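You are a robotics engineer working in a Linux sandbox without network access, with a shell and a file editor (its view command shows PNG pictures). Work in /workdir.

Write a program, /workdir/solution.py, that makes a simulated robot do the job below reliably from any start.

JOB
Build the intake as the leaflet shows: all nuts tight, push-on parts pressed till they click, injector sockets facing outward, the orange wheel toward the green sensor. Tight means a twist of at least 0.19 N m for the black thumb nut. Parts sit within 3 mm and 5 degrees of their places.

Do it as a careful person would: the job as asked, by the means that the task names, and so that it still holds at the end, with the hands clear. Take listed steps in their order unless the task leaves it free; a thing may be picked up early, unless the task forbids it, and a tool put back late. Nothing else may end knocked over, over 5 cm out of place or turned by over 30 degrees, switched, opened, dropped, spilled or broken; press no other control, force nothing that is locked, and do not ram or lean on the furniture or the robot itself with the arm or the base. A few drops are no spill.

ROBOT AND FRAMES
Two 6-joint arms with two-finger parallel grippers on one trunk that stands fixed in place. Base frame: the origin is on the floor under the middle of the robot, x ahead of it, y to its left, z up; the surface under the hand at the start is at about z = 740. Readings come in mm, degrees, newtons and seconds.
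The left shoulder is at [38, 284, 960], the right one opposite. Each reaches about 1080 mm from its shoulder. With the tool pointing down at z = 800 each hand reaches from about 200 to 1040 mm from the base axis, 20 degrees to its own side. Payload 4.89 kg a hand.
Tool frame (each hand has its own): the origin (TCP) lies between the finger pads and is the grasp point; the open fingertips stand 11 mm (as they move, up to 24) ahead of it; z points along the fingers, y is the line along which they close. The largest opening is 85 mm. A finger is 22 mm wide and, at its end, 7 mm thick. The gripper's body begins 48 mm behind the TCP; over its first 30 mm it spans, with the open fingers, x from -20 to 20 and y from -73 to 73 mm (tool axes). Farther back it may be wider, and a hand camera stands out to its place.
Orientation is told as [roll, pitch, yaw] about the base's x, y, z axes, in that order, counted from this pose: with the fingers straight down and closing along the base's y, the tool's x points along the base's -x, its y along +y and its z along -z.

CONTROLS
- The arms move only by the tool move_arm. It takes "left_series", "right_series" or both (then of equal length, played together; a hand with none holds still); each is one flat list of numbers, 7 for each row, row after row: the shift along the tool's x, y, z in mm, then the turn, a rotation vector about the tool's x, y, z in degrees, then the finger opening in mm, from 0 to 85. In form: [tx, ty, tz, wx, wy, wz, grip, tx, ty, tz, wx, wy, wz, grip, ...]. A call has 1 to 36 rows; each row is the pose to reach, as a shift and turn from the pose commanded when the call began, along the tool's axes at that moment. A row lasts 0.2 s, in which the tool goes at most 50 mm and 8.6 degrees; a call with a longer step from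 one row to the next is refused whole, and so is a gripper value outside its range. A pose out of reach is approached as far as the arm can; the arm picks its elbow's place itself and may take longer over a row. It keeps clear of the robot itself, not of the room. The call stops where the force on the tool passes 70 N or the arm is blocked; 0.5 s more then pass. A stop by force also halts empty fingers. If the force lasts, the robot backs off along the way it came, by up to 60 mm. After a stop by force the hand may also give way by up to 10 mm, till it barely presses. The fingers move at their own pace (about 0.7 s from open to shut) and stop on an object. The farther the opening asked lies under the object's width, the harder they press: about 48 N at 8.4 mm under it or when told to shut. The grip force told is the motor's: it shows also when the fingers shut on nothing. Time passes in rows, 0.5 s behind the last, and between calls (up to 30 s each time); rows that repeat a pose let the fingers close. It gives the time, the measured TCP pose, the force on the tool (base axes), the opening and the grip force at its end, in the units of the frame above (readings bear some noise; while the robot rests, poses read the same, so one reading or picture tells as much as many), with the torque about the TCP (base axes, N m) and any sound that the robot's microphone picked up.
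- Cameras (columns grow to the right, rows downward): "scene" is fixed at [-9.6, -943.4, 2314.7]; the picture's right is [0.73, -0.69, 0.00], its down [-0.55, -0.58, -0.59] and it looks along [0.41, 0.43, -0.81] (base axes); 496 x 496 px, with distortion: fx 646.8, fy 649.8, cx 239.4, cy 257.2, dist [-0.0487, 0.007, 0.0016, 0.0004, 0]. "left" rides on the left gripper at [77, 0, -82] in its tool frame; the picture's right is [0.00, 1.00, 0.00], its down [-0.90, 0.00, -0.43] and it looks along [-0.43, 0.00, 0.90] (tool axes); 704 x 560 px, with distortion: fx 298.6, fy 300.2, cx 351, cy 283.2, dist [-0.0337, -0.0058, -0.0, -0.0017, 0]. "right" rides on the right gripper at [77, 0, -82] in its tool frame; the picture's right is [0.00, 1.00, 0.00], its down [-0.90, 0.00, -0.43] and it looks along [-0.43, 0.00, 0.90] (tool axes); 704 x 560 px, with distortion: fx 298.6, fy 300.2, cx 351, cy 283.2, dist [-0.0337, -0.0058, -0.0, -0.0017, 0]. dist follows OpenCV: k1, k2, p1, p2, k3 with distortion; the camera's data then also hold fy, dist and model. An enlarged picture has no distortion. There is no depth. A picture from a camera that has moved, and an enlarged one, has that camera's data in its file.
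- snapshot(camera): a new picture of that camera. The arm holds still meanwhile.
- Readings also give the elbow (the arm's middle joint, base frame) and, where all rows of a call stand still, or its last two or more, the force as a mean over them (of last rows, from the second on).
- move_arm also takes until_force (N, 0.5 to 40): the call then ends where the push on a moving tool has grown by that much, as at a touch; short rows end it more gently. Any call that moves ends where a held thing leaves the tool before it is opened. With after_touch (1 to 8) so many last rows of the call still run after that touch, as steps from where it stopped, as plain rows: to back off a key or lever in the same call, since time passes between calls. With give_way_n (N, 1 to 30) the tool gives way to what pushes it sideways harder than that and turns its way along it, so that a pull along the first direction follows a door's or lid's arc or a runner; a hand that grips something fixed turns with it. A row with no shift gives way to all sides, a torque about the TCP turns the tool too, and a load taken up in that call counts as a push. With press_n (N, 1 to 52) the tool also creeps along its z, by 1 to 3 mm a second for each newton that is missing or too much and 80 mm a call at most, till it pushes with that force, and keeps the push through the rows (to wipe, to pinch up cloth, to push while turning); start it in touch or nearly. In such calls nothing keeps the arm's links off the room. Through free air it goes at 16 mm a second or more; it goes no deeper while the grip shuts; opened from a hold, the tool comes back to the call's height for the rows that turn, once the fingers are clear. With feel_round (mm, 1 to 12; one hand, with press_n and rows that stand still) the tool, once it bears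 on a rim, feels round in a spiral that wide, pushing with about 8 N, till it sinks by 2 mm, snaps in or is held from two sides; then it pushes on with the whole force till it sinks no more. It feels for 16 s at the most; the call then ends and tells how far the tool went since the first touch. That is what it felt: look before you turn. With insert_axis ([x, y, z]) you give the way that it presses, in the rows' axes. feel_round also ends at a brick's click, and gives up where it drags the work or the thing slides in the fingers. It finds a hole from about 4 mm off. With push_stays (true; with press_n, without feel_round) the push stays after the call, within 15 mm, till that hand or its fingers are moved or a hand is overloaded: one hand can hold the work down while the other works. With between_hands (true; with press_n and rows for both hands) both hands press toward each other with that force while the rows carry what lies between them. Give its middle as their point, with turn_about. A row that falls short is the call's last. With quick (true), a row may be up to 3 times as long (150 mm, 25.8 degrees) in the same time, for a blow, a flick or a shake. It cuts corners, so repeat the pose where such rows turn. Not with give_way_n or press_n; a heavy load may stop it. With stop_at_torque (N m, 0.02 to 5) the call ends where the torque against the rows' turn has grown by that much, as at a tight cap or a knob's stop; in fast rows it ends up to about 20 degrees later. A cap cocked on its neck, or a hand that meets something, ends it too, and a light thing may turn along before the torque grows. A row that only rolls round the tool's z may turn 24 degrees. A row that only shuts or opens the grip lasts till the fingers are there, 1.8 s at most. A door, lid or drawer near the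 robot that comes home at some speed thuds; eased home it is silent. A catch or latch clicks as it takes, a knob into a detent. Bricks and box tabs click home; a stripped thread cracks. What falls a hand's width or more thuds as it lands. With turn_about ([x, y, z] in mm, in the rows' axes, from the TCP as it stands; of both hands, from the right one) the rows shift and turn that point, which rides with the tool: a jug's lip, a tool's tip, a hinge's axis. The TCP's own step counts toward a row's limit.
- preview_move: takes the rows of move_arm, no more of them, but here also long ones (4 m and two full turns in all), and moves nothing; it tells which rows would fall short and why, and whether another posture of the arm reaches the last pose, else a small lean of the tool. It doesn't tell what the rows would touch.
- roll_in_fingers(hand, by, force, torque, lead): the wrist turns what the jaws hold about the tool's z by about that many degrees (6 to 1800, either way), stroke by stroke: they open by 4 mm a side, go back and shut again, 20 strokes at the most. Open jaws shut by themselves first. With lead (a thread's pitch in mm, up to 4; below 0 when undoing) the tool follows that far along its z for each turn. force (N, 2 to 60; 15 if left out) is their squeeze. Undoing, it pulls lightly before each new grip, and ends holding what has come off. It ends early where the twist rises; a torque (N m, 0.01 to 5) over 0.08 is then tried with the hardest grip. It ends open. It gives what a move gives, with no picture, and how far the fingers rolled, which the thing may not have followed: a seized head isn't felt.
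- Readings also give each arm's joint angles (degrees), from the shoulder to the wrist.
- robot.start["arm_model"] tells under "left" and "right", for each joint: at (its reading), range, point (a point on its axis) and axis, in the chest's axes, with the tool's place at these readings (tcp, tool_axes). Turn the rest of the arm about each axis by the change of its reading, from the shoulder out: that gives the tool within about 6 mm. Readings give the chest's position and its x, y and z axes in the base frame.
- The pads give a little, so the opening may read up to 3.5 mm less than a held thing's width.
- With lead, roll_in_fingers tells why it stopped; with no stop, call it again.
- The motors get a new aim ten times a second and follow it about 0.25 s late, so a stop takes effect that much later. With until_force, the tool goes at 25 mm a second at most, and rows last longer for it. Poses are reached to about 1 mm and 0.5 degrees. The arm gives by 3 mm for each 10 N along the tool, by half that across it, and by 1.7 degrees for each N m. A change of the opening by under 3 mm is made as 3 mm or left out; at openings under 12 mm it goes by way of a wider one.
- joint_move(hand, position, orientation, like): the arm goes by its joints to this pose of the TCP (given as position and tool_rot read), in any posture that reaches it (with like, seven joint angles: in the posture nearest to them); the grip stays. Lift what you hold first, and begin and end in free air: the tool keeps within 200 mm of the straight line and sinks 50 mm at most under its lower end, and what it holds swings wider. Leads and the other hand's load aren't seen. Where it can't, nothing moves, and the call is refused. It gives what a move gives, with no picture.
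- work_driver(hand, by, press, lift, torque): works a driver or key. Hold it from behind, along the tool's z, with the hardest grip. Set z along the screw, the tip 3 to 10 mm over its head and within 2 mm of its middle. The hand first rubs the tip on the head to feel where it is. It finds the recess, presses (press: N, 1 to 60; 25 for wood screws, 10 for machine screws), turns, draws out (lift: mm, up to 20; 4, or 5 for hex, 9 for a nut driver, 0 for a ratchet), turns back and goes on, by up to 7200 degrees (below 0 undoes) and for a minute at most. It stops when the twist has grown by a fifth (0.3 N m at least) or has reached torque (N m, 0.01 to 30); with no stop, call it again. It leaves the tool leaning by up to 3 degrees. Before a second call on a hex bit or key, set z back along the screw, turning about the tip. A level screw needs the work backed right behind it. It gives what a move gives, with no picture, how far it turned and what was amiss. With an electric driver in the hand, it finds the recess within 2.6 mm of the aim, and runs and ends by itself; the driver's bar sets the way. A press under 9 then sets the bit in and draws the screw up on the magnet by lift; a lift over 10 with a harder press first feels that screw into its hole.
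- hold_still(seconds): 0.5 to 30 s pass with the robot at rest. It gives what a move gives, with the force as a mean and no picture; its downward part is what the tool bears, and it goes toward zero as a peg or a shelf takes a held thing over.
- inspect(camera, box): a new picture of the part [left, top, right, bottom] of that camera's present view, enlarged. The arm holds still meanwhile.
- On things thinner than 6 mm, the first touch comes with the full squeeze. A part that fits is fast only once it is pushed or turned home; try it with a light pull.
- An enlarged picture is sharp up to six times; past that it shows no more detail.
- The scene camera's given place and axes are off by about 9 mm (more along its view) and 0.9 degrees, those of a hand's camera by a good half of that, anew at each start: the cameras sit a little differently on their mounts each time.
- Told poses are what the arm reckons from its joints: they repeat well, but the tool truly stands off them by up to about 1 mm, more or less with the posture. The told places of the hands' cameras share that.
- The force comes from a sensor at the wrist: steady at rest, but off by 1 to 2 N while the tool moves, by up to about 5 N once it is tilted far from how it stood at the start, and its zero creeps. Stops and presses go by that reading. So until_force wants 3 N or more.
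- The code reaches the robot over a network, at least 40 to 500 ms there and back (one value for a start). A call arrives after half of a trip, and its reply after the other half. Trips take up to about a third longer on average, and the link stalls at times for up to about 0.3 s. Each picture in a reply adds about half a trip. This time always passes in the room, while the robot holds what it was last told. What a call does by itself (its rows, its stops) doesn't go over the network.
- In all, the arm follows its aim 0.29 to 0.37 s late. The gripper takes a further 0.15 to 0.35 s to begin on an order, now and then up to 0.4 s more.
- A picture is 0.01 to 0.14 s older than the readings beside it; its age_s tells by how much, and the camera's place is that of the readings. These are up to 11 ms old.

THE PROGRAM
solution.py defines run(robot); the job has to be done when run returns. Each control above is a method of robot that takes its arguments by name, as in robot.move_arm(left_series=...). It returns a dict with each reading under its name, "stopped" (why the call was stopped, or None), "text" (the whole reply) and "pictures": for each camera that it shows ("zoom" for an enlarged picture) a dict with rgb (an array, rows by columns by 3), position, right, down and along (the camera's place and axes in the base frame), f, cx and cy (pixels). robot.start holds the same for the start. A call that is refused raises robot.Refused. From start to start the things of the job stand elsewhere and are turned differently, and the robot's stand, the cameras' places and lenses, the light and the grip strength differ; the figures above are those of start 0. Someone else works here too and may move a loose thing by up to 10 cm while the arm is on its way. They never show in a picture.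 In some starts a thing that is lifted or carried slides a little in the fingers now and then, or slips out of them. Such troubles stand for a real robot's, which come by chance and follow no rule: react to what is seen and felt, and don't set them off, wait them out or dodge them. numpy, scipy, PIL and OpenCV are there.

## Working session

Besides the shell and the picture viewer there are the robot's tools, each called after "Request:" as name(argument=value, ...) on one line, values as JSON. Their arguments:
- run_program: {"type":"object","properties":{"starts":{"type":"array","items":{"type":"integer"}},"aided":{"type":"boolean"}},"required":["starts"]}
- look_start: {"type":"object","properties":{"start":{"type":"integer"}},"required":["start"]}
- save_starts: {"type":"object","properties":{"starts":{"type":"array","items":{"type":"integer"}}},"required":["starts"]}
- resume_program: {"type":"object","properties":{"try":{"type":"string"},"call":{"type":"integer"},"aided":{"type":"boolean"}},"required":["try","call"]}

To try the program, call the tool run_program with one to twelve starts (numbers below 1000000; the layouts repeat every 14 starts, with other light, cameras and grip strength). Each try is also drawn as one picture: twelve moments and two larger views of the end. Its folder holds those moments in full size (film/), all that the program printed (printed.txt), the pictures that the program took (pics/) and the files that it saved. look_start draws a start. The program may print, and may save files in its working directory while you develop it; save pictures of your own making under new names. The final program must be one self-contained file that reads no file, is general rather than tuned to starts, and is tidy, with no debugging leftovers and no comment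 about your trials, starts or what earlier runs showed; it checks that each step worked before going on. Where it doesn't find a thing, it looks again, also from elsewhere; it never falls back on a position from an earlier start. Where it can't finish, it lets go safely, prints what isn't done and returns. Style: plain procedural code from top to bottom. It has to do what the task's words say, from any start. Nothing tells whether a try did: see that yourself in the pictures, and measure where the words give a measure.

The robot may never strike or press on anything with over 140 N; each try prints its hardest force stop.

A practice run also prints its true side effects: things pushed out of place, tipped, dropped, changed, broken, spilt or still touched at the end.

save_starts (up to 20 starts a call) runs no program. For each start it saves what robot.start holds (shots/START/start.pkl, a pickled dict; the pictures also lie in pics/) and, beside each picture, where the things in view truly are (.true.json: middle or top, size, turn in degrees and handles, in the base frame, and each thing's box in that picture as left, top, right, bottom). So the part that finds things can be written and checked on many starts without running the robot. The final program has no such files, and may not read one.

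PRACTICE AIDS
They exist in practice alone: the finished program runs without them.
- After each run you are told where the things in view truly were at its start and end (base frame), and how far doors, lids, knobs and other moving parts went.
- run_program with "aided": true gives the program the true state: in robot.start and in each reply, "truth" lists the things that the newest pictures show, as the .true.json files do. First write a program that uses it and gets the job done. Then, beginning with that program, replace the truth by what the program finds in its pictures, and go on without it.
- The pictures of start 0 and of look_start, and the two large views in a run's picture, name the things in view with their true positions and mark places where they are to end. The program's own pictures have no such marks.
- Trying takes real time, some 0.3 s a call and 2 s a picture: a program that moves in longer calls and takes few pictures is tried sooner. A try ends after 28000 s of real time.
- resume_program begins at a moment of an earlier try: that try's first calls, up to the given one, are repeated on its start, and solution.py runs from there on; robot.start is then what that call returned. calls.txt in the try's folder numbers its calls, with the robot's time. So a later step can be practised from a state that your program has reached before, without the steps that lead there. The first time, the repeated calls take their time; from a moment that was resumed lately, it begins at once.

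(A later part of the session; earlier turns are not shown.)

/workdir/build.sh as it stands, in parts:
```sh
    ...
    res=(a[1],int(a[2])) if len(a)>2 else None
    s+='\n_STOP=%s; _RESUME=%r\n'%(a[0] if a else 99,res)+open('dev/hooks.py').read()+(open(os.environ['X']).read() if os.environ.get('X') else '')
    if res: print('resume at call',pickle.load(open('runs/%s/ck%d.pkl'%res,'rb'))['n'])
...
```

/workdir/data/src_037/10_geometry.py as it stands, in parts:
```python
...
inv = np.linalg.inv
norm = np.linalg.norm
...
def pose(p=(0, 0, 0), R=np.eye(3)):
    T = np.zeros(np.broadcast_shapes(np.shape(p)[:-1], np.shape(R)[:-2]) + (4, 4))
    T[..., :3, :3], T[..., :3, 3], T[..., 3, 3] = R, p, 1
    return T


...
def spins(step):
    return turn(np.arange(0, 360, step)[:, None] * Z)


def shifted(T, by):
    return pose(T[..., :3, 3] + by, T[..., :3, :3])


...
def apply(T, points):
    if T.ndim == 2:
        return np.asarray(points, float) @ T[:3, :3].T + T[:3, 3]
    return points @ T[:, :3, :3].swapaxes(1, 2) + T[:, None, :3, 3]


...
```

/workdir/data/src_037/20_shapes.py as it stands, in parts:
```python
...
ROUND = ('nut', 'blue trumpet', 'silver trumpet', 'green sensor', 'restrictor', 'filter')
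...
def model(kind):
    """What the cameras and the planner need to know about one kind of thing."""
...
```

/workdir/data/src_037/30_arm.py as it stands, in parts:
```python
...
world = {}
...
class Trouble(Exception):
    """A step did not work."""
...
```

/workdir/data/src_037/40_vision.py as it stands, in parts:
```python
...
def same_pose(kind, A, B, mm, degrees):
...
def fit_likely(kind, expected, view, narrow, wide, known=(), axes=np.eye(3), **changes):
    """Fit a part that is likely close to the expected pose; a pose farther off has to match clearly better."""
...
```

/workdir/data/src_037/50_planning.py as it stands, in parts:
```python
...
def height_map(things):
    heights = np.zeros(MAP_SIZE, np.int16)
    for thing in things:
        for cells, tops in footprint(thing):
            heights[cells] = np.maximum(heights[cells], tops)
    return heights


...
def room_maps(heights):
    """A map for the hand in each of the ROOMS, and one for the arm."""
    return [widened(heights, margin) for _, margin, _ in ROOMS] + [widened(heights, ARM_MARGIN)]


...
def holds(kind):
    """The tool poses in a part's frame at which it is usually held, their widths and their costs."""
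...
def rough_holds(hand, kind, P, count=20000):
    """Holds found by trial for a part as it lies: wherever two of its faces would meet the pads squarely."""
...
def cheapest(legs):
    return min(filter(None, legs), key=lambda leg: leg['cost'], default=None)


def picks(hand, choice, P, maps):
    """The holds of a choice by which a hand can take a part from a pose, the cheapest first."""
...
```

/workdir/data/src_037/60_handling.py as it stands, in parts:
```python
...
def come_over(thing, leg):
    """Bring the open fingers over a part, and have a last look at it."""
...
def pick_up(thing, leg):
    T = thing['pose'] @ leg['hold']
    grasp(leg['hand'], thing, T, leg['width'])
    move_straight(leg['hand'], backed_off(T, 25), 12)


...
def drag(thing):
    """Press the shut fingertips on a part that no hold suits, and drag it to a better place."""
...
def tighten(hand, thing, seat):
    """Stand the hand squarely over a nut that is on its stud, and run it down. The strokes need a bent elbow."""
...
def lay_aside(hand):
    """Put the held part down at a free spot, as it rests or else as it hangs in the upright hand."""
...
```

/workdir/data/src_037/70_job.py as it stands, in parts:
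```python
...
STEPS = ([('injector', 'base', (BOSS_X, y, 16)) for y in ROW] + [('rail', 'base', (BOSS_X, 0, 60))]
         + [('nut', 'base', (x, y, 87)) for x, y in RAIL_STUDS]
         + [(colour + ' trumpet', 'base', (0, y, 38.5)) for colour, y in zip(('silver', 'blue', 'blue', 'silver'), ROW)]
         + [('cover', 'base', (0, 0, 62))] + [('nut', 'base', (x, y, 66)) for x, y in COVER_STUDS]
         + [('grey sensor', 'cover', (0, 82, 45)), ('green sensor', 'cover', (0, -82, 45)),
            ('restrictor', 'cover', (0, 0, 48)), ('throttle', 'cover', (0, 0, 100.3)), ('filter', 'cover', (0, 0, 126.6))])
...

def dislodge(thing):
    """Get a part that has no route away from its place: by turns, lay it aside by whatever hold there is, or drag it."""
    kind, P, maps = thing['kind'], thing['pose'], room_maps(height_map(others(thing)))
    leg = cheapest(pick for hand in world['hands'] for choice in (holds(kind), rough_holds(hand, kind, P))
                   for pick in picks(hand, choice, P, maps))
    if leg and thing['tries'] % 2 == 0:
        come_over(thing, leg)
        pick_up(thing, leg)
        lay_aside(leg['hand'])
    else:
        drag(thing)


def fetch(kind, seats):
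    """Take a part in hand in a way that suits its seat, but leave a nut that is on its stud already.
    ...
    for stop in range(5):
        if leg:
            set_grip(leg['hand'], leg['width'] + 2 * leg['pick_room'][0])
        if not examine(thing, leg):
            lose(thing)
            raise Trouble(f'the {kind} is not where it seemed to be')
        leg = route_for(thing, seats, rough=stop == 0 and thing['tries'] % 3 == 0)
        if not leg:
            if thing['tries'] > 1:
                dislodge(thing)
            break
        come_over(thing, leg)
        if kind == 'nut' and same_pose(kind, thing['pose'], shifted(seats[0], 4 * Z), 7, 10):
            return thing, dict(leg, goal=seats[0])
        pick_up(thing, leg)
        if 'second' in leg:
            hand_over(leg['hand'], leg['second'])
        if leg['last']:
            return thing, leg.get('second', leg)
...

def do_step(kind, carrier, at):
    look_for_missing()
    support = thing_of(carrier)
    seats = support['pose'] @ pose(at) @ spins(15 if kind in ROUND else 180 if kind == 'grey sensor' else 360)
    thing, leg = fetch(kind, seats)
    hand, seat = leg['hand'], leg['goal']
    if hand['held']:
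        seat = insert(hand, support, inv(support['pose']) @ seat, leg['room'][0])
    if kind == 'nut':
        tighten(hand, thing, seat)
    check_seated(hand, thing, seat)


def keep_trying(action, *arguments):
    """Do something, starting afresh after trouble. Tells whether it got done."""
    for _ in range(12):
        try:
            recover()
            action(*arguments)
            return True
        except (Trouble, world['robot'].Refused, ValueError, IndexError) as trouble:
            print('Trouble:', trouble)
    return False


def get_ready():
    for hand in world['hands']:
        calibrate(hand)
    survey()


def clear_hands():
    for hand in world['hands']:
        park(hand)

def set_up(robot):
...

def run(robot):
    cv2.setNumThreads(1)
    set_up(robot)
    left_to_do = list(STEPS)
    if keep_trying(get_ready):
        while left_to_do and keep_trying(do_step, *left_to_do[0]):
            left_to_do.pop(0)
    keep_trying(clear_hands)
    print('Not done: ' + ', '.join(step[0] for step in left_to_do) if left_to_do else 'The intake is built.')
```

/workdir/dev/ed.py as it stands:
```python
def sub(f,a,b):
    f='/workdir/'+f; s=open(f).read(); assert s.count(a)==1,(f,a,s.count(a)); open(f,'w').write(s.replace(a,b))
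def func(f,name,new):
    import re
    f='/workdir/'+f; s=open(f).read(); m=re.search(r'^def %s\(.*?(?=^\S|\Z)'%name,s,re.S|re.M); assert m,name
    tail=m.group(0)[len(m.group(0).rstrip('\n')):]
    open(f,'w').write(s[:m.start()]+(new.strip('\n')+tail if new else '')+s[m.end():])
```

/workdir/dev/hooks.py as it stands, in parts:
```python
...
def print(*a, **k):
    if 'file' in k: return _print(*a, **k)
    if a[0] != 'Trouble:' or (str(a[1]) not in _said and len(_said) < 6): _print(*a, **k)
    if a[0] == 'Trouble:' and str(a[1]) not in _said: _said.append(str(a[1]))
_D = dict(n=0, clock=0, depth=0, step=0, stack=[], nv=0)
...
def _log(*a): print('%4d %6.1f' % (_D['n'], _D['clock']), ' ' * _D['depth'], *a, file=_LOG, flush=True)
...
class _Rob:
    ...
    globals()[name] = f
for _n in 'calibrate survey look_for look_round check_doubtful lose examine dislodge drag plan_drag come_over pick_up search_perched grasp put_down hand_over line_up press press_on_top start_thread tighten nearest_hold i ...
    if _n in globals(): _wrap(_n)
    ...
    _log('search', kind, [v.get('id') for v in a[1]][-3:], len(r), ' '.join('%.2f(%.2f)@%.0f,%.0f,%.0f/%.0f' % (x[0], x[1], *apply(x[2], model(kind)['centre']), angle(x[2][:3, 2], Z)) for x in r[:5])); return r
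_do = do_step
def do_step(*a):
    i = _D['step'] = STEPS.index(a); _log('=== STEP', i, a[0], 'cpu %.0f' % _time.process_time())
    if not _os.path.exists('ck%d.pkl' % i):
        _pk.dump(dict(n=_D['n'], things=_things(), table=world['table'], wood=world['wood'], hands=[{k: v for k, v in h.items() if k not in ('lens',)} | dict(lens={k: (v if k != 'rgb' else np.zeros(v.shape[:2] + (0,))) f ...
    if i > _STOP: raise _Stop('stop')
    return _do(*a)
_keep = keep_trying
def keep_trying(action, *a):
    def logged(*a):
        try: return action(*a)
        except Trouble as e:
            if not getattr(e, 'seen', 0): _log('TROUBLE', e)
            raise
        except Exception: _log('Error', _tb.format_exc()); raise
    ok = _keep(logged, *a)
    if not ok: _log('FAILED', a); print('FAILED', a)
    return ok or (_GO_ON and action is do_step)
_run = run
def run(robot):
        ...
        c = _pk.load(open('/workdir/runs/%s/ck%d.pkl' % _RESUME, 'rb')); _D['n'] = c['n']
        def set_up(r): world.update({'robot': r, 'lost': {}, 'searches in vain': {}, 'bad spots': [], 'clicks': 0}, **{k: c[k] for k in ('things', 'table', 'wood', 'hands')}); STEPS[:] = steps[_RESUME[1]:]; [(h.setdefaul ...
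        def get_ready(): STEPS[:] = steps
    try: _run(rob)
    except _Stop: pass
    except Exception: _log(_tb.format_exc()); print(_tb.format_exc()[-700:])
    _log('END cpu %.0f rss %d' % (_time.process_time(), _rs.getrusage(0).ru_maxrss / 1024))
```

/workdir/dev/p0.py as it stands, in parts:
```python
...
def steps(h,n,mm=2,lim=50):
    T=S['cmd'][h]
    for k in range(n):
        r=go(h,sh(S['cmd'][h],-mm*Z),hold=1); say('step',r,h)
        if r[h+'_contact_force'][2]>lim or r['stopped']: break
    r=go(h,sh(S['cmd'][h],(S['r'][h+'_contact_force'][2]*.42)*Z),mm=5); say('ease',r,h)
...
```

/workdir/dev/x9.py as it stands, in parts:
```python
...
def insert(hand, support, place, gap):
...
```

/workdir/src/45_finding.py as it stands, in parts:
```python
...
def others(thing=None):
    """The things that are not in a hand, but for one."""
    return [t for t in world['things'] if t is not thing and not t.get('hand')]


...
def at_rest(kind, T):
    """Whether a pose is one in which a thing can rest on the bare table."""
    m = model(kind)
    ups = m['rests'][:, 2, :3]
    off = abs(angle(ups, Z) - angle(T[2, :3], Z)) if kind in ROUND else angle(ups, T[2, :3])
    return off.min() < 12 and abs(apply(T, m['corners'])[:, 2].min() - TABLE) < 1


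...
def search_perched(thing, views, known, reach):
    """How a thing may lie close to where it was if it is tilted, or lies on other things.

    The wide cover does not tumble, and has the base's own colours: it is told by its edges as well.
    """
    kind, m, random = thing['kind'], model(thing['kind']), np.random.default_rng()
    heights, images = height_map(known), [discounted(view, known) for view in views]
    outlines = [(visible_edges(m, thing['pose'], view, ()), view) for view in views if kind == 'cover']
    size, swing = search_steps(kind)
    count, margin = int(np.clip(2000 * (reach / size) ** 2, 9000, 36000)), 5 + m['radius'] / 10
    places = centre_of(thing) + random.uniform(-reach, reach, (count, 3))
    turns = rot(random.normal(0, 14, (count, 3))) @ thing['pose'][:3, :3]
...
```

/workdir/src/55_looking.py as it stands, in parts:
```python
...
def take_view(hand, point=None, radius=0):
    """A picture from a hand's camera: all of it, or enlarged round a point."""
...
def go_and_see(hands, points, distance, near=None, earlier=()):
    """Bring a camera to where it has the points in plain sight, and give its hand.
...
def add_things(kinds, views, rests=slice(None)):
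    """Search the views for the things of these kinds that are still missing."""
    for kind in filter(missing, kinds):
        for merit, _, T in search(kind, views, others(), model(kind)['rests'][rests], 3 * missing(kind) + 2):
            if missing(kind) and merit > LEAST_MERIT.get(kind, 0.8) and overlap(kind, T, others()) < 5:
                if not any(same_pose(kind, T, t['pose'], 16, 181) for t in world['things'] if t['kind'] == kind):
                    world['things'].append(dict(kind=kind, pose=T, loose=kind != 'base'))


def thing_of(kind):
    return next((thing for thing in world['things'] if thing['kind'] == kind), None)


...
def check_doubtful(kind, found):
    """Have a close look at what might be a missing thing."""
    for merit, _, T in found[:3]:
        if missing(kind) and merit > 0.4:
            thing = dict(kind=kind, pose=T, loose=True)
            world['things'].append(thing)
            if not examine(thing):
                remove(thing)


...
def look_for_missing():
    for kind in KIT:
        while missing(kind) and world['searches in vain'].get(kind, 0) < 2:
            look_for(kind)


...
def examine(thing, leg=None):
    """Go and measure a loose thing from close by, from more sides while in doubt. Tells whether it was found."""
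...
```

```bash
cd /workdir; cat src/30_arm.py; cat src/20_shapes.py
```

```text
# ---------------------------------------------------------------- the arms

world = {}
DOWN = np.diag([-1.0, 1, -1])
JOINT_LOW, JOINT_HIGH = np.array([[-160, -90, 8, -58, 15, -170], [160, 105, 156, 265, 165, 170]])
BALL_RADII = np.array([65, 65, 60, 50, 50, 55, 55, 55, 55, 35, 70, 45])


class Trouble(Exception):
    """A step did not work."""


def dot(a, b):
    return (a * b).sum(-1)


def swung(ahead, pitch):
    return ahead * np.sin(pitch)[..., None] + Z * np.cos(pitch)[..., None]


def joints_for(hand, T):
    """The joint angles for tool poses; the elbow reads zero where a pose is out of reach."""
    side, x, z = hand['side'], T[..., :3, 0], T[..., :3, 2]
    wrist = T[..., :3, 3] - 242 * z - hand['shoulder']
    pan = np.arctan2(wrist[..., 1], wrist[..., 0]) + side * np.arcsin(134 / norm(wrist[..., :2], axis=-1).clip(134))
    ahead = np.stack([np.cos(pan), np.sin(pan), 0 * pan], -1)
    across = np.cross(Z, ahead)
    link = unit(np.cross(z, across))
    out, up = dot(wrist - 100 * link, ahead), (wrist - 100 * link)[..., 2]
    elbow = np.arccos(np.clip((out ** 2 + up ** 2 - 425 ** 2 - 392 ** 2) / (2 * 425 * 392), -1, 1))
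    lift = np.arctan2(out, up) - np.arctan2(392 * np.sin(elbow), 425 + 392 * np.cos(elbow))
    return np.degrees(np.stack([-side * pan, lift, elbow, lift + elbow + np.arctan2(link[..., 2], dot(link, ahead)),
                                np.arccos(np.clip(-side * dot(z, across), -1, 1)),
                                np.arctan2(side * dot(x, np.cross(z, link)), -dot(x, link))], -1))


def arm_at(hand, joints):
    """The tool poses for joint angles, and the centres of the balls that stand for the arm."""
    side, (pan, lift, elbow, bend, swing, roll) = hand['side'], np.radians(np.moveaxis(joints, -1, 0))
    ahead = np.stack([np.cos(pan), -side * np.sin(pan), 0 * pan], -1)
    inward = -side * np.cross(Z, ahead)
    knee = hand['shoulder'] + 425 * swung(ahead, lift)
    forearm, link = 392 * swung(ahead, lift + elbow), swung(ahead, lift + elbow - bend + np.pi / 2)
    wrist = knee + forearm + 134 * inward + 100 * link
    z = side * np.cross(link, inward) * np.sin(swing)[..., None] + inward * np.cos(swing)[..., None]
    x = side * np.cross(z, link) * np.sin(roll)[..., None] - link * np.cos(roll)[..., None]
    balls = [(hand['shoulder'] + knee) / 2 + 138 * inward, knee + 138 * inward, knee, knee + 0.4 * forearm,
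             knee + 0.7 * forearm, knee + forearm, wrist - 100 * link, wrist, wrist + 100 * z,
             wrist + 148 * z + 83 * x, wrist + 180 * z, wrist + 235 * z]
    return pose(wrist + 242 * z, np.stack([x, np.cross(z, x), z], -1)), np.stack(balls, -2)


def in_range(joints, slack=0):
    return ((joints > JOINT_LOW - slack) & (joints < JOINT_HIGH + slack)).all(-1)


def arm_balls(hand, T):
    return arm_at(hand, joints_for(hand, T))[1]


def arm_gap(a, b, count=len(BALL_RADII)):
    """The least distance between two arms, by their first `count` balls."""
    gaps = norm(a[..., :, None, :] - b[..., None, :, :], axis=-1) - BALL_RADII[:, None] - BALL_RADII
    gaps[..., count:, count:] = np.inf
    return gaps.min((-1, -2))


def shoulder_gap(hand, balls):
    """The least distance between an arm and the housing of the other shoulder."""
    return (norm(balls - [50, -350 * hand['side'], 960], axis=-1) - BALL_RADII).min(-1) - 175


def other(hand):
    return next(h for h in world['hands'] if h is not hand)


def take_readings(reply):
    world['clicks'] += 'snap' in (reply.get('heard') or '')
    for hand in world['hands']:
        name = hand['name']
        axes = Rotation.from_euler('xyz', reply[name + '_tool_rot'], degrees=True).as_matrix() @ DOWN
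        hand.update(tool=pose(reply[name + '_position'], axes), opening=reply[name + '_gripper_width'],
                    squeeze=reply[name + '_grip_force'], force=np.array(reply.get(name + '_mean force') or reply[name + '_contact_force']))
    return reply


def has_lost(hand):
    return hand['held'] is not None and (hand['opening'] < hand['width'] - 8 or hand['squeeze'] < 5)


def between(A, B, shares):
    shares = np.asarray(shares)[..., None]
    return pose(A[:3, 3] + shares * (B - A)[:3, 3], A[:3, :3] @ rot(shares * rotvec(inv(A) @ B)))


def line(A, B, step=30):
    """Rows along the straight way from one pose to another."""
    count = int(max(norm((B - A)[:3, 3]) / step, norm(rotvec(inv(A) @ B)) / 7)) + 1
    return between(A, B, np.arange(1, count + 1) / count)


def joint_way(hand, A, B, step):
    """Rows along which all joints turn evenly from one pose to another."""
    poses = arm_at(hand, np.linspace(joints_for(hand, A), joints_for(hand, B), 400))[0]
    steps = inv(poses[:-1]) @ poses[1:]
    rows = np.cumsum(np.maximum(norm(steps[:, :3, 3], axis=1) / step, norm(rotvec(steps), axis=1) / 7))
    return np.concatenate([poses[np.searchsorted(rows, np.arange(1, rows[-1]))], [B]])


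def send(hand, poses, **options):
    """Play poses as rows. Gives the reason if the robot stopped on the way."""
    for start in range(0, len(poses), 24):
        batch = np.array(poses[start:start + 24])
        steps = inv(hand['aim']) @ batch
        rows = np.c_[steps[:, :3, 3], rotvec(steps), np.full(len(steps), hand['grip'])]
        reply = take_readings(world['robot'].move_arm(**{hand['name'] + '_series': rows.ravel().tolist()}, **options))
        hand['aim'] = hand['tool'] if reply['stopped'] else batch[-1]
        if has_lost(hand):
            raise Trouble(f'the {hand["held"]["kind"]} slipped out')
        if reply['stopped']:
            return reply['stopped']
    return None


def glide(hand, poses):
    """Move through free air, and bring the reckoned aim in line with the readings."""
    length = norm((poses[-1] - hand['aim'])[:3, 3]) + 3 * norm(rotvec(inv(hand['aim']) @ poses[-1]))
    stopped = send(hand, [*poses, poses[-1]])
    miss = norm((hand['tool'] - poses[-1])[:3, 3])
    hand['aim'] = between(hand['aim'], hand['tool'], min(1, 0.35 + length / 200 + (miss > 3)))
    if miss > 15 and not stopped:
        hand['unreached'].append(poses[-1])
    if miss > 15 or stopped:
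        raise Trouble(f'the {hand["name"]} arm did not get through: {stopped}')


def move_straight(hand, T, step=20):
    try:
        glide(hand, line(hand['aim'], T, step))
    except Trouble as trouble:
        if 'left the tool' not in str(trouble):
            raise
        glide(hand, line(hand['aim'], T, step))


def feel_to(hand, T, force):
    """Move slowly towards a pose. Tells whether the hand touched something on the way."""
    return send(hand, line(hand['aim'], T, 4), until_force=force) is not None


def feel_down(hand, T, force):
    """Move slowly towards a pose till a touch holds the hand up. Gives the way that is left."""
    left = np.inf
    while feel_to(hand, T, force):
        before, left = left, norm((hand['tool'] - T)[:3, 3])
        if left < 2 or left > before - 1.5:
            return left
    return 0


def set_grip(hand, opening):
    if abs(opening - hand['grip']) > 0.5:
        hand['grip'] = float(np.clip(opening, 0, 85))
        send(hand, [hand['aim']] * 5)
# ---------------------------------------------------------------- the kit
# Each part's frame lies in the middle of its underside, turned as it is when fitted.
# The base's x points from the injector bosses to the tray, its y to the left.

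ROW = (96, 32, -32, -96)
BOSS_X = -78
RAIL_STUDS = [(-106, 64), (-106, -64)]
COVER_STUDS = [(-16, 168), (-16, -168)]


def base_pieces():
    pieces = block('steel', (-121, 51.5), (-185, 185), (0, 10))
    pieces += block('slate', (-44, 44), (-138, 138), (42.5, 46.5), 17)
    for y in ROW:
        pieces += lathe('slate', [(10, 13), (26, 13)], (BOSS_X, y, 0)) + ring('dark', 6.2, (BOSS_X, y, 26))
        pieces += lathe('dark', [(10, 23.7), (16, 23.7), (16, 21.5), (42.5, 21.5)], (0, y, 0))
        pieces += ring('dark', 18.2, (0, y, 46.5))
    for s in (1, -1):
        pieces += block('slate', sorted((s * 40, s * 44)), (-121, 121), (46.5, 62))
        pieces += block('slate', (-27, 27), sorted((s * 134, s * 138)), (46.5, 62))
    for studs, top in ((RAIL_STUDS, 80.4), (COVER_STUDS, 62.2)):
        tip = top + (12.2 if studs is RAIL_STUDS else 10.3)
        for x, y in studs:
            pieces += lathe('steel', [(10, 7), (top, 7), (top, 3), (tip - 2, 3), (tip, 1.8)], (x, y, 0))
    return pieces


def cover_pieces():
    pieces = block('dark', (-44, 44), (-134.5, 134.5), (0, 42), 19, 11)
    pieces += lathe('steel', [(42, 24), (48, 24), (48, 20), (56.5, 20), (58, 18.6)]) + ring('dark', 14.8, (0, 0, 58))
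    pieces += block('steel', (-11, 11), (68, 96), (42, 45)) + lathe('steel', [(45, 3.4), (51, 3.4), (52, 2.4)], (0, 82, 0))
    pieces += lathe('brass', [(42, 10), (45, 10), (45, 4.9), (52, 4.9), (53, 3.9)], (0, -82, 0))
    for x, y in COVER_STUDS:
        pieces += block('steel', (x - 11, x + 11), sorted((y * 0.77, y * 178 / 168)), (0, 4)) + ring('dark', 3.4, (x, y, 4))
    return pieces


def rail_pieces():
    pieces = block('red', (-9.5, 9.5), (-110, 110), (9.7, 27))
    pieces += lathe('blue', [(-133, 4), (-129.5, 5.8), (-118, 5.8), (-118, 7.6), (116, 7.6)], (0, 0, 18), Y)
    for y in ROW:
        pieces += lathe('red', [(0, 9), (9.7, 9)], (0, y, 0))
    for _, y in RAIL_STUDS:
        pieces += block('red', (-38, -9), (y - 10, y + 10), (20.5, 27), 2) + ring('dark', 3.5, (-28, y, 27))
    return pieces


def trumpet_pieces(wall, mouth, core, top):
    return (lathe(wall, [(0, 17.7), (8, 17.7), (8, 21), (11, 21), (11, 18), (top - 12, 18), (top - 4, 20.3)])
            + lathe(mouth, [(top - 4, 20.3), (top - 2, 25), (top, 25)]) + ring(mouth, 22, (0, 0, top))
            + disc(core, 13, (0, 0, top)) + disc(core, 14, (0, 0, 0), -1))


PIECES = {
    'base': base_pieces(),
    'cover': cover_pieces(),
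    'rail': rail_pieces(),
    'leaflet': [solid('white', outline(94, 213) + (94, 0), outline(2, 213) + (154, 0), 0, 263)],
    'holder': block('white', (-92, 92), (-20, 20), (0, 14))
    + [ring('slate', 6.8, (x, 0, 14))[0] for x in (-69, -23, 23, 69)],
    'injector': lathe('chrome', [(0, 4.7), (1.3, 6), (10, 6), (10, 8.5), (21, 8.5)])
    + lathe('yellow', [(21, 8.5), (38, 8.5), (40, 7)]) + lathe('chrome', [(40, 5), (50.6, 5), (52, 3.7)])
    + block('dark', (-18.8, -6), (-6.3, 6.3), (26, 37)),
    'nut': lathe('dark', [(0, 7.2), (4.2, 7.2), (4.2, 11.6), (14.3, 11.6), (15, 11)]) + ring('dark', 4.1, (0, 0, 15))
    + ring('dark', 4.1, (0, 0, 0), -1),
    'blue trumpet': trumpet_pieces('blue', 'blue', 'blue', 54),
    'silver trumpet': trumpet_pieces('mirror', 'steel', 'chrome', 36),
    'green sensor': lathe('brass', [(0, 9.5), (9, 9.5)]) + lathe('green', [(9, 8.5), (24, 8.5), (26, 7)])
    + ring('dark', 4.5, (0, 0, 26)) + ring('dark', 5.2, (0, 0, 0), -1),
    'grey sensor': block('slate', (-10, 10), (-14, 14), (0, 10), 1.7) + block('slate', (-10, 10), (-14, 14), (10, 16), 1.7)
    + block('slate', (-10, 10), (-14, 14), (16, 16.8), 1.7, 1.2) + block('dark', (-4.4, 4.4), (-6, 6), (16.8, 25), 1)
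    + ring('dark', 3.8, (0, 0, 0), -1),
    'restrictor': lathe('white', [(0, 24.5), (13.4, 24.5), (17.4, 19.1), (39.4, 13.7), (44.2, 14.6), (49.2, 23.3), (52.3, 23.3),
                                  (52.3, 20), (60.5, 20), (62, 18.6)]) + ring('steel', 21.5, (0, 0, 0), -1)
    + ring('steel', 15.8, (0, 0, 62)),
    'throttle': lathe('mirror', [(0, 24.3), (26.3, 24.3)]) + lathe('steel', [(26.3, 19.8), (34.7, 19.8), (36.2, 18.4)])
    + disc('steel', 25, (0, 0, 26.3)) + ring('brass', 15.2, (0, 0, 36.2)) + lathe('orange', [(-34.2, 12), (-28.6, 12)], (0, 0, 16.8), Y),
    'filter': lathe('dark', [(0, 24.9), (11, 24.9), (11, 28.6), (15, 28.6)]) + lathe('maroon', [(15, 27.6), (51, 22.6)])
    + lathe('mirror', [(51, 23.2), (54, 23.2)]),
}

# How a thing can rest on the table, as (tilt of its axis, spin about it); the likeliest come first.
UPRIGHT, UPSIDE_DOWN = (0, 0), (180, 0)
RESTS = {
    'injector': [(tilt, spin) for tilt in (90, 78, 102) for spin in (97, -97)] + [(63, 180), UPRIGHT],
    'nut': [UPRIGHT, UPSIDE_DOWN, (90, 0)],
    'rail': [UPRIGHT, UPSIDE_DOWN, (90, 0), (35, 180)],
    'blue trumpet': [UPRIGHT, UPSIDE_DOWN, (85, 0)],
    'silver trumpet': [UPRIGHT, UPSIDE_DOWN, (81, 0)],
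    'green sensor': [(93, 0), UPRIGHT, UPSIDE_DOWN],
    'grey sensor': [(90, 0), (90, 90), UPRIGHT],
    'restrictor': [(91, 0), UPRIGHT, UPSIDE_DOWN],
    'throttle': [UPRIGHT, UPSIDE_DOWN, (90, 25), (90, 155), (90, -45), (90, -135)],
    'filter': [UPRIGHT, UPSIDE_DOWN, (98, 0)],
}
# These have to point the right way; their last piece, the socket or the wheel, shows it.
MARKED = ('injector', 'throttle')
ROUND = ('nut', 'blue trumpet', 'silver trumpet', 'green sensor', 'restrictor', 'filter')


def fingertip(opening):
    """How far the fingertips stand ahead of the TCP."""
    return np.sqrt(57.15 ** 2 - (opening / 2 - 6.4) ** 2) - 33.3


def pad_pieces(opening):
    pieces, h, tip = [], opening / 2, fingertip(opening)
    for s in (1, -1):
        for inner, outer in ((0, 1.4), (1.4, 6.6)):
            pieces += block('steel', (-11, 11), sorted((s * (h + inner), s * (h + outer))), (tip - 37.5, tip - 3.7))
        pieces += [solid('steel', outline(11, 3.3), outline(7, 3.3), tip - 3.7, tip, pose(s * (h + 3.3) * Y))]
    return pieces


@functools.lru_cache(None)
def gripper_pieces(opening):
    pieces, h, tip = pad_pieces(opening), opening / 2, fingertip(opening)
    for s in (1, -1):
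        knuckle, heel = (0, s * (h + 7.5), tip - 42.5), (0, s * (h + 25), tip - 48.5)
        pieces += block('dark', (-8, 8), sorted((s * (h + 6.6), s * (h + 13.2))), (tip - 42, tip - 10))
        pieces += bar('dark', knuckle, heel, 14, 6.5) + bar('dark', (0, s * 13, -77), knuckle, 17.5, 6.3)
        pieces += bar('dark', (0, s * 58, -75), heel, 14, 8)
    return pieces + block('dark', (-20, 20), (-38, 38), (-80, -48))


WRIST_PIECES = (lathe('dark', [(-190, 41), (-80, 38), (-70, 30)]) + block('dark', (-57, -35), (-20, 20), (-125, -83))
                + block('dark', (35, 75), (-7, 7), (-124, -93)) + block('dark', (64, 102), (-15, 15), (-113, -75)))


@functools.lru_cache(None)
def model(kind):
    """What the cameras and the planner need to know about one kind of thing."""
    pieces = PIECES[kind]
    solids = [p for p in pieces if 'rings' in p]
    corners = np.vstack([r for p in solids for r in p['rings']])
    centre = (corners.min(0) + corners.max(0)) / 2
    radius = norm(corners - centre, axis=1).max()
    points, normals, colours = surface_samples(pieces, radius / 30)
    random = np.random.default_rng(0)
    shares = {c: np.mean(colours == c) for c in sorted(set(colours))}
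    chance = np.array([shares[c] for c in colours]) ** -0.5
    spots = random.choice(len(points), 120, replace=False, p=chance / chance.sum())
    outward = unit(random.normal(size=(70, 3)))
    tips = corners[(corners @ outward.T).argmax(0)]
    rests = np.array([turn(tilt * Y) @ turn(spin * Z) for tilt, spin in RESTS.get(kind, [UPRIGHT])])
    rests = rests @ pose(-centre)
    return dict(solids=solids, corners=corners, centre=centre, radius=radius, skin=points, skin_normals=normals,
                edges=edge_samples(pieces, min(3.01, 0.5 + radius / 50)),
                spots=points[spots], normals=normals[spots], colours=[list(SHADES).index(c) for c in colours[spots]],
                tips=tips, halo=tips + (3 + radius / 25) * outward, outward=outward,
                rests=shifted(rests, -apply(rests, corners)[..., 2].min(1)[:, None] * Z))
```

```bash
cd /workdir; rm -rf data/src_039; cp -r src data/src_039; cat dev/ed.py; python - <<'P'
import sys; sys.path.insert(0,'dev')
from ed import *
sub('src/45_finding.py','''The wide cover does not tumble, and has the base's own colours: it is told by its edges as well.''','''The wide cover is only sought near upright; it has the base's own colours, so it is told by its edges as well.''')
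func('src/70_job.py','dislodge','''def move_aside(thing):
    """Lay a part at a free spot by whatever hold there is. Tells whether there was one."""
    kind, P, maps = thing['kind'], thing['pose'], room_maps(height_map(others(thing)))
    leg = cheapest(pick for hand in world['hands'] for choice in (holds(kind), rough_holds(hand, kind, P))
                   for pick in picks(hand, choice, P, maps))
    if leg:
        come_over(thing, leg)
        pick_up(thing, leg)
        lay_aside(leg['hand'])
    return bool(leg)
''')
sub('src/70_job.py','''            if thing['tries'] > 1:
                dislodge(thing)
''','''            if thing['tries'] > 1 and (thing['tries'] % 2 or not move_aside(thing)):
                drag(thing)
''')
func('src/70_job.py','do_step','''def do_step(kind, carrier, at):
    support = thing_of(carrier)
    seats = support['pose'] @ pose(at) @ spins(15 if kind in ROUND else 180 if kind == 'grey sensor' else 360)
    thing, leg = fetch(kind, seats)
    hand, seat = leg['hand'], leg['goal']
    if hand['held']:
        seat = insert(hand, support, inv(support['pose']) @ seat, leg['room'][0])
    if kind == 'nut':
        tighten(hand, thing, seat)
    if not is_seated(thing, seat, hand):
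        raise Trouble(f'the {kind} does not sit right')
    thing.update(loose=False, step=(kind, carrier, at))


def check_trumpets():
    """Look whether a falling part has knocked a trumpet out. A cover that lies on the base is taken off first."""
    cover = thing_of('cover')
    if cover and not at_rest('cover', cover['pose']) and examine(cover):
        move_aside(cover)
    for thing in others():
        if 'trumpet' in thing['kind'] and not thing['loose'] and not is_seated(thing, thing['pose']):
            thing.update(loose=True, step=None)


def steps_left():
    return [step for step in STEPS if not any(thing.get('step') == step for thing in world['things'])]


def do_next_step():
    look_for_missing()
    if steps_left()[0][0] == 'cover':
        check_trumpets()
    do_step(*steps_left()[0])
''')
func('src/70_job.py','run','''def run(robot):
    cv2.setNumThreads(1)
    set_up(robot)
    going = keep_trying(get_ready)
    while going and steps_left():
        going = keep_trying(do_next_step)
    keep_trying(clear_hands)
    print('Not done: ' + ', '.join(step[0] for step in steps_left()) if steps_left() else 'The intake is built.')
''')
P
cat src/10_geometry.py | sed -n 1,90p; grep -n "tries" src/*.py
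```

```text
def sub(f,a,b):
    f='/workdir/'+f; s=open(f).read(); assert s.count(a)==1,(f,a,s.count(a)); open(f,'w').write(s.replace(a,b))
def func(f,name,new):
    import re
    f='/workdir/'+f; s=open(f).read(); m=re.search(r'^def %s\(.*?(?=^\S|\Z)'%name,s,re.S|re.M); assert m,name
    tail=m.group(0)[len(m.group(0).rstrip('\n')):]
    open(f,'w').write(s[:m.start()]+(new.strip('\n')+tail if new else '')+s[m.end():])
# ---------------------------------------------------------------- geometry

X, Y, Z = np.eye(3)
inv = np.linalg.inv
norm = np.linalg.norm


def unit(v):
    v = np.asarray(v, float)
    return v / np.maximum(norm(v, axis=-1, keepdims=True), 1e-9)


def rot(degrees):
    """The rotation matrices of one or more rotation vectors."""
    return Rotation.from_rotvec(np.radians(degrees)).as_matrix()


def rotvec(R):
    return np.degrees(Rotation.from_matrix(R[..., :3, :3]).as_rotvec())


def pose(p=(0, 0, 0), R=np.eye(3)):
    T = np.zeros(np.broadcast_shapes(np.shape(p)[:-1], np.shape(R)[:-2]) + (4, 4))
    T[..., :3, :3], T[..., :3, 3], T[..., 3, 3] = R, p, 1
    return T


def turn(degrees):
    return pose(R=rot(degrees))


def spins(step):
    return turn(np.arange(0, 360, step)[:, None] * Z)


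def shifted(T, by):
    return pose(T[..., :3, 3] + by, T[..., :3, :3])


def pairs(A, B):
    """The product of each pose of A with each pose of B."""
    return (A.reshape(-1, 1, 4, 4) @ B.reshape(1, -1, 4, 4)).reshape(-1, 4, 4)


def apply(T, points):
    if T.ndim == 2:
        return np.asarray(points, float) @ T[:3, :3].T + T[:3, 3]
    return points @ T[:, :3, :3].swapaxes(1, 2) + T[:, None, :3, 3]


def angle(a, b):
    return np.degrees(np.arccos(np.clip((unit(a) * unit(b)).sum(-1), -1, 1)))


def heading(v):
    return np.degrees(np.arctan2(v[1], v[0]))


def aligning(a, b):
    """The smallest rotation that takes direction a to direction b."""
    return rot(unit(np.cross(a, b)) * angle(a, b))


def outline(half_x, half_y, corner=0):
    """Corners of a rounded rectangle, a circle if all three measures are equal."""
    if corner == 0:
        return np.array([[1, 1], [-1, 1], [-1, -1], [1, -1]]) * [half_x, half_y]
    if half_x == half_y == corner:
        a = np.radians(np.arange(0, 360, 10))
        return corner * np.c_[np.cos(a), np.sin(a)]
    a = np.radians(np.arange(4)[:, None] * 90 + np.linspace(0, 90, 7)).ravel()
    centres = np.repeat(outline(half_x - corner, half_y - corner), 7, axis=0)
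    return centres + corner * np.c_[np.cos(a), np.sin(a)]


def solid(colour, low, high, z0, z1, at=np.eye(4)):
    """A convex piece between two outlines at the heights z0 and z1 of the frame `at`."""
    a, b = apply(at, np.c_[low, np.full(len(low), z0)]), apply(at, np.c_[high, np.full(len(high), z1)])
    normals = np.vstack([unit(np.cross(np.roll(a, -1, 0) - a, b - a)), -at[:3, 2], at[:3, 2]])
    offsets = (normals * np.vstack([a, a[0], b[0]])).sum(1)
    centre = (a + b).mean(0) / 2
    return dict(colour=colour, rings=(a, b), normals=normals, offsets=offsets, centre=centre,
                radius=norm(np.vstack([a, b]) - centre, axis=1).max())


def block(colour, xs, ys, zs, corner=0, taper=0):
    half = np.array([xs[1] - xs[0], ys[1] - ys[0]]) / 2
    at = pose([np.mean(xs), np.mean(ys), 0])
    return [solid(colour, outline(*half, corner), outline(*(half - taper), corner), *zs, at)]

src/60_handling.py:43:    elif thing['tries'] < 4 and len(visible_edges(m, thing['pose'], view, others(thing))) > 50:
src/70_job.py:26:            choices.append((cost + 5 * thing.setdefault('tries', 0) + 50 * at_rest(kind, thing['pose']), thing, leg))
src/70_job.py:50:    thing['tries'] += 1
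src/70_job.py:57:        leg = route_for(thing, seats, rough=stop == 0 and thing['tries'] % 3 == 0)
src/70_job.py:59:            if thing['tries'] > 1 and (thing['tries'] % 2 or not move_aside(thing)):
```

```bash
cd /workdir; python - <<'P'
import sys; sys.path.insert(0,'dev')
from ed import *
func('src/60_handling.py','check_seated','''def is_seated(thing, seat, hand=None):
    """Look whether a part sits in its place, first from where the given hand is; from other sides too if it seems not to."""
    kind, m, views = thing['kind'], model(thing['kind']), []
    for eye in (hand, None, None):
        eye = eye or go_and_see(world['hands'], apply(seat, m['spots'][:30]), 150 + m['radius'] / 2, earlier=views)
        if not eye:
            break
        views.append(take_view(eye, apply(seat, m['centre']), m['radius'] + 18))
        found, quality = fit_likely(kind, seat, views[-1], (0.5, 0.5, 0.7, 0.5, 0.5), (0.7, 0.7, 3, 2, 2), others(thing))
        if quality > 0.4:
            thing['pose'] = found
            if same_pose(kind, found, seat, 3.3, 4.5):
                thing['pose'] = shifted(found, (seat - found)[2, 3] * Z) if kind == 'cover' else seat
                return True
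    return False
''')
sub('src/70_job.py',"5 * thing.setdefault('tries', 0)","5 * thing['tries']")
sub('src/70_job.py',"if 'trumpet' in thing['kind'] and not thing['loose'] and not is_seated(thing, thing['pose']):","if 'trumpet' in thing['kind'] and not thing['loose'] and thing['tries'] < 4 and not is_seated(thing, thing['pose']):")
sub('src/55_looking.py',"dict(kind=kind, pose=T, loose=kind != 'base')","dict(kind=kind, pose=T, loose=kind != 'base', tries=0)")
sub('src/55_looking.py',"dict(kind=kind, pose=T, loose=True)","dict(kind=kind, pose=T, loose=True, tries=0)")
sub('src/70_job.py','''    going = keep_trying(get_ready)
    while going and steps_left():
        going = keep_trying(do_next_step)
''','''    if keep_trying(get_ready):
        for _ in range(2 * len(STEPS)):
            if not steps_left() or not keep_trying(do_next_step):
                break
''')
sub('dev/hooks.py',"examine dislodge drag","examine move_aside check_trumpets drag")
sub('dev/hooks.py',"insert check_seated lay_aside","insert is_seated lay_aside")
sub('dev/hooks.py','''_do = do_step
def do_step(*a):
    i = _D['step'] = STEPS.index(a); _log('=== STEP', i, a[0], 'cpu %.0f' % _time.process_time())''','''_do = do_next_step
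def do_next_step():
    a = steps_left()[0]; i = _D['step'] = STEPS.index(a); _log('=== STEP', i, a[0], 'cpu %.0f' % _time.process_time())''')
sub('dev/hooks.py',"    return _do(*a)\n","    return _do()\n")
sub('dev/hooks.py',"_log('FAILED', a); print('FAILED', a)\n    return ok or (_GO_ON and action is do_step)","_log('FAILED', _D['step']); print('FAILED', _D['step'])\n    return ok")
sub('dev/hooks.py',"STEPS[:] = steps[_RESUME[1]:]; ","[t.setdefault('tries', 0) for t in world['things']]; ")
sub('dev/hooks.py',"        def get_ready(): STEPS[:] = steps\n","""        def get_ready():
            for s in steps[:_RESUME[1]]:
                min((t for t in world['things'] if t['kind'] == s[0]), key=lambda t: norm(t['pose'][:3, 3] - apply(thing_of(s[1])['pose'], s[2])))['step'] = s
""")
P
grep -ln "check_seated\|dislodge\|do_step" dev/*.py; X=dev/x9.py ./build.sh 4 037_start78 4
```

```text
dev/t_perch.py
dev/t_seat.py
dev/t_spin.py
dev/tune.py
dev/x8.py
resume at call 195
2272 lines
```

Request:
resume_program(try="037_start78", call=195)

```text
start 78: the program ran to its end; ended at 1343 s after 280 calls; force stops 3, the hardest at 101 N; side effects: none; picture: runs/040_start78/film.png
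truly, at the start (base frame, mm): red fuel rail middle [645.0, 131.0, 754.0], turned 180.0 degrees; carbon plenum cover middle [572.0, -117.0, 769.0], turned -81.0 degrees; short silver trumpet middle [666.0, -564.0, 758.0], turned 20.0 degrees; long blue trumpet middle [905.0, -494.0, 767.0], turned -113.0 degrees; long blue trumpet middle [863.0, -261.0, 767.0], turned -84.0 degrees; short silver trumpet middle [491.0, -354.0, 758.0], turned -103.0 degrees; fuel injector middle [680.0, 400.0, 748.0], turned 128.0 degrees; fuel injector middle [842.0, 249.0, 748.0], turned 10.0 degrees; fuel injector middle [502.0, 228.0, 748.0], turned 85.0 degrees; fuel injector middle [848.0, 95.0, 748.0], turned -39.0 degrees; black thumb nut middle [730.0, 328.0, 747.0], turned -90.0 degrees; black thumb nut middle [585.0, 358.0, 747.0], turned 142.0 degrees; black thumb nut middle [841.0, 188.0, 747.0], turned -113.0 degrees; black thumb nut middle [574.0, 198.0, 747.0], turned 80.0 degrees; grey pressure sensor middle [921.0, -343.0, 750.0], turned -74.0 degrees; green temperature sensor middle [602.0, -497.0, 749.0], turned -112.0 degrees
truly, at the end (base frame, mm): red fuel rail middle [666.0, -128.0, 813.0], turned -90.0 degrees; carbon plenum cover middle [567.0, -115.0, 769.0], turned -83.0 degrees; short silver trumpet middle [666.0, -564.0, 758.0], turned 20.0 degrees; long blue trumpet middle [905.0, -494.0, 767.0], turned -113.0 degrees; long blue trumpet middle [863.0, -261.0, 767.0], turned -84.0 degrees; short silver trumpet middle [491.0, -354.0, 758.0], turned -103.0 degrees; fuel injector middle [633.0, -162.0, 755.0], turned -121.0 degrees; fuel injector middle [675.0, -152.0, 782.0], turned -90.0 degrees; fuel injector middle [675.0, -24.0, 782.0], turned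 -90.0 degrees; fuel injector middle [675.0, -216.0, 782.0], turned -89.0 degrees; black thumb nut middle [730.0, 328.0, 747.0], turned -90.0 degrees; black thumb nut middle [585.0, 358.0, 747.0], turned 142.0 degrees; black thumb nut middle [841.0, 188.0, 747.0], turned -113.0 degrees; black thumb nut middle [574.0, 198.0, 747.0], turned 80.0 degrees; grey pressure sensor middle [921.0, -343.0, 750.0], turned -74.0 degrees; green temperature sensor middle [602.0, -497.0, 749.0], turned -112.0 degrees
Trouble: the rail slipped out
Trouble: the rail cannot be taken from where it lies
Trouble: the right arm did not get through: stopped in row 13 (right hand): the force on the tool passed its limit at 101 N (the readings are from after the stop); the commanded pose is now the measured one
Trouble: the right arm did not get through: stopped in row 5 (right hand): the force on the tool passed its limit at 88 N (the readings are from after the stop); the commanded pose is now the measured one
Trouble: the right arm did not get through: stopped in row 4 (right hand): the force on the tool passed its limit at 76 N (the readings are from after the stop); the commanded pose is now the measured one
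```

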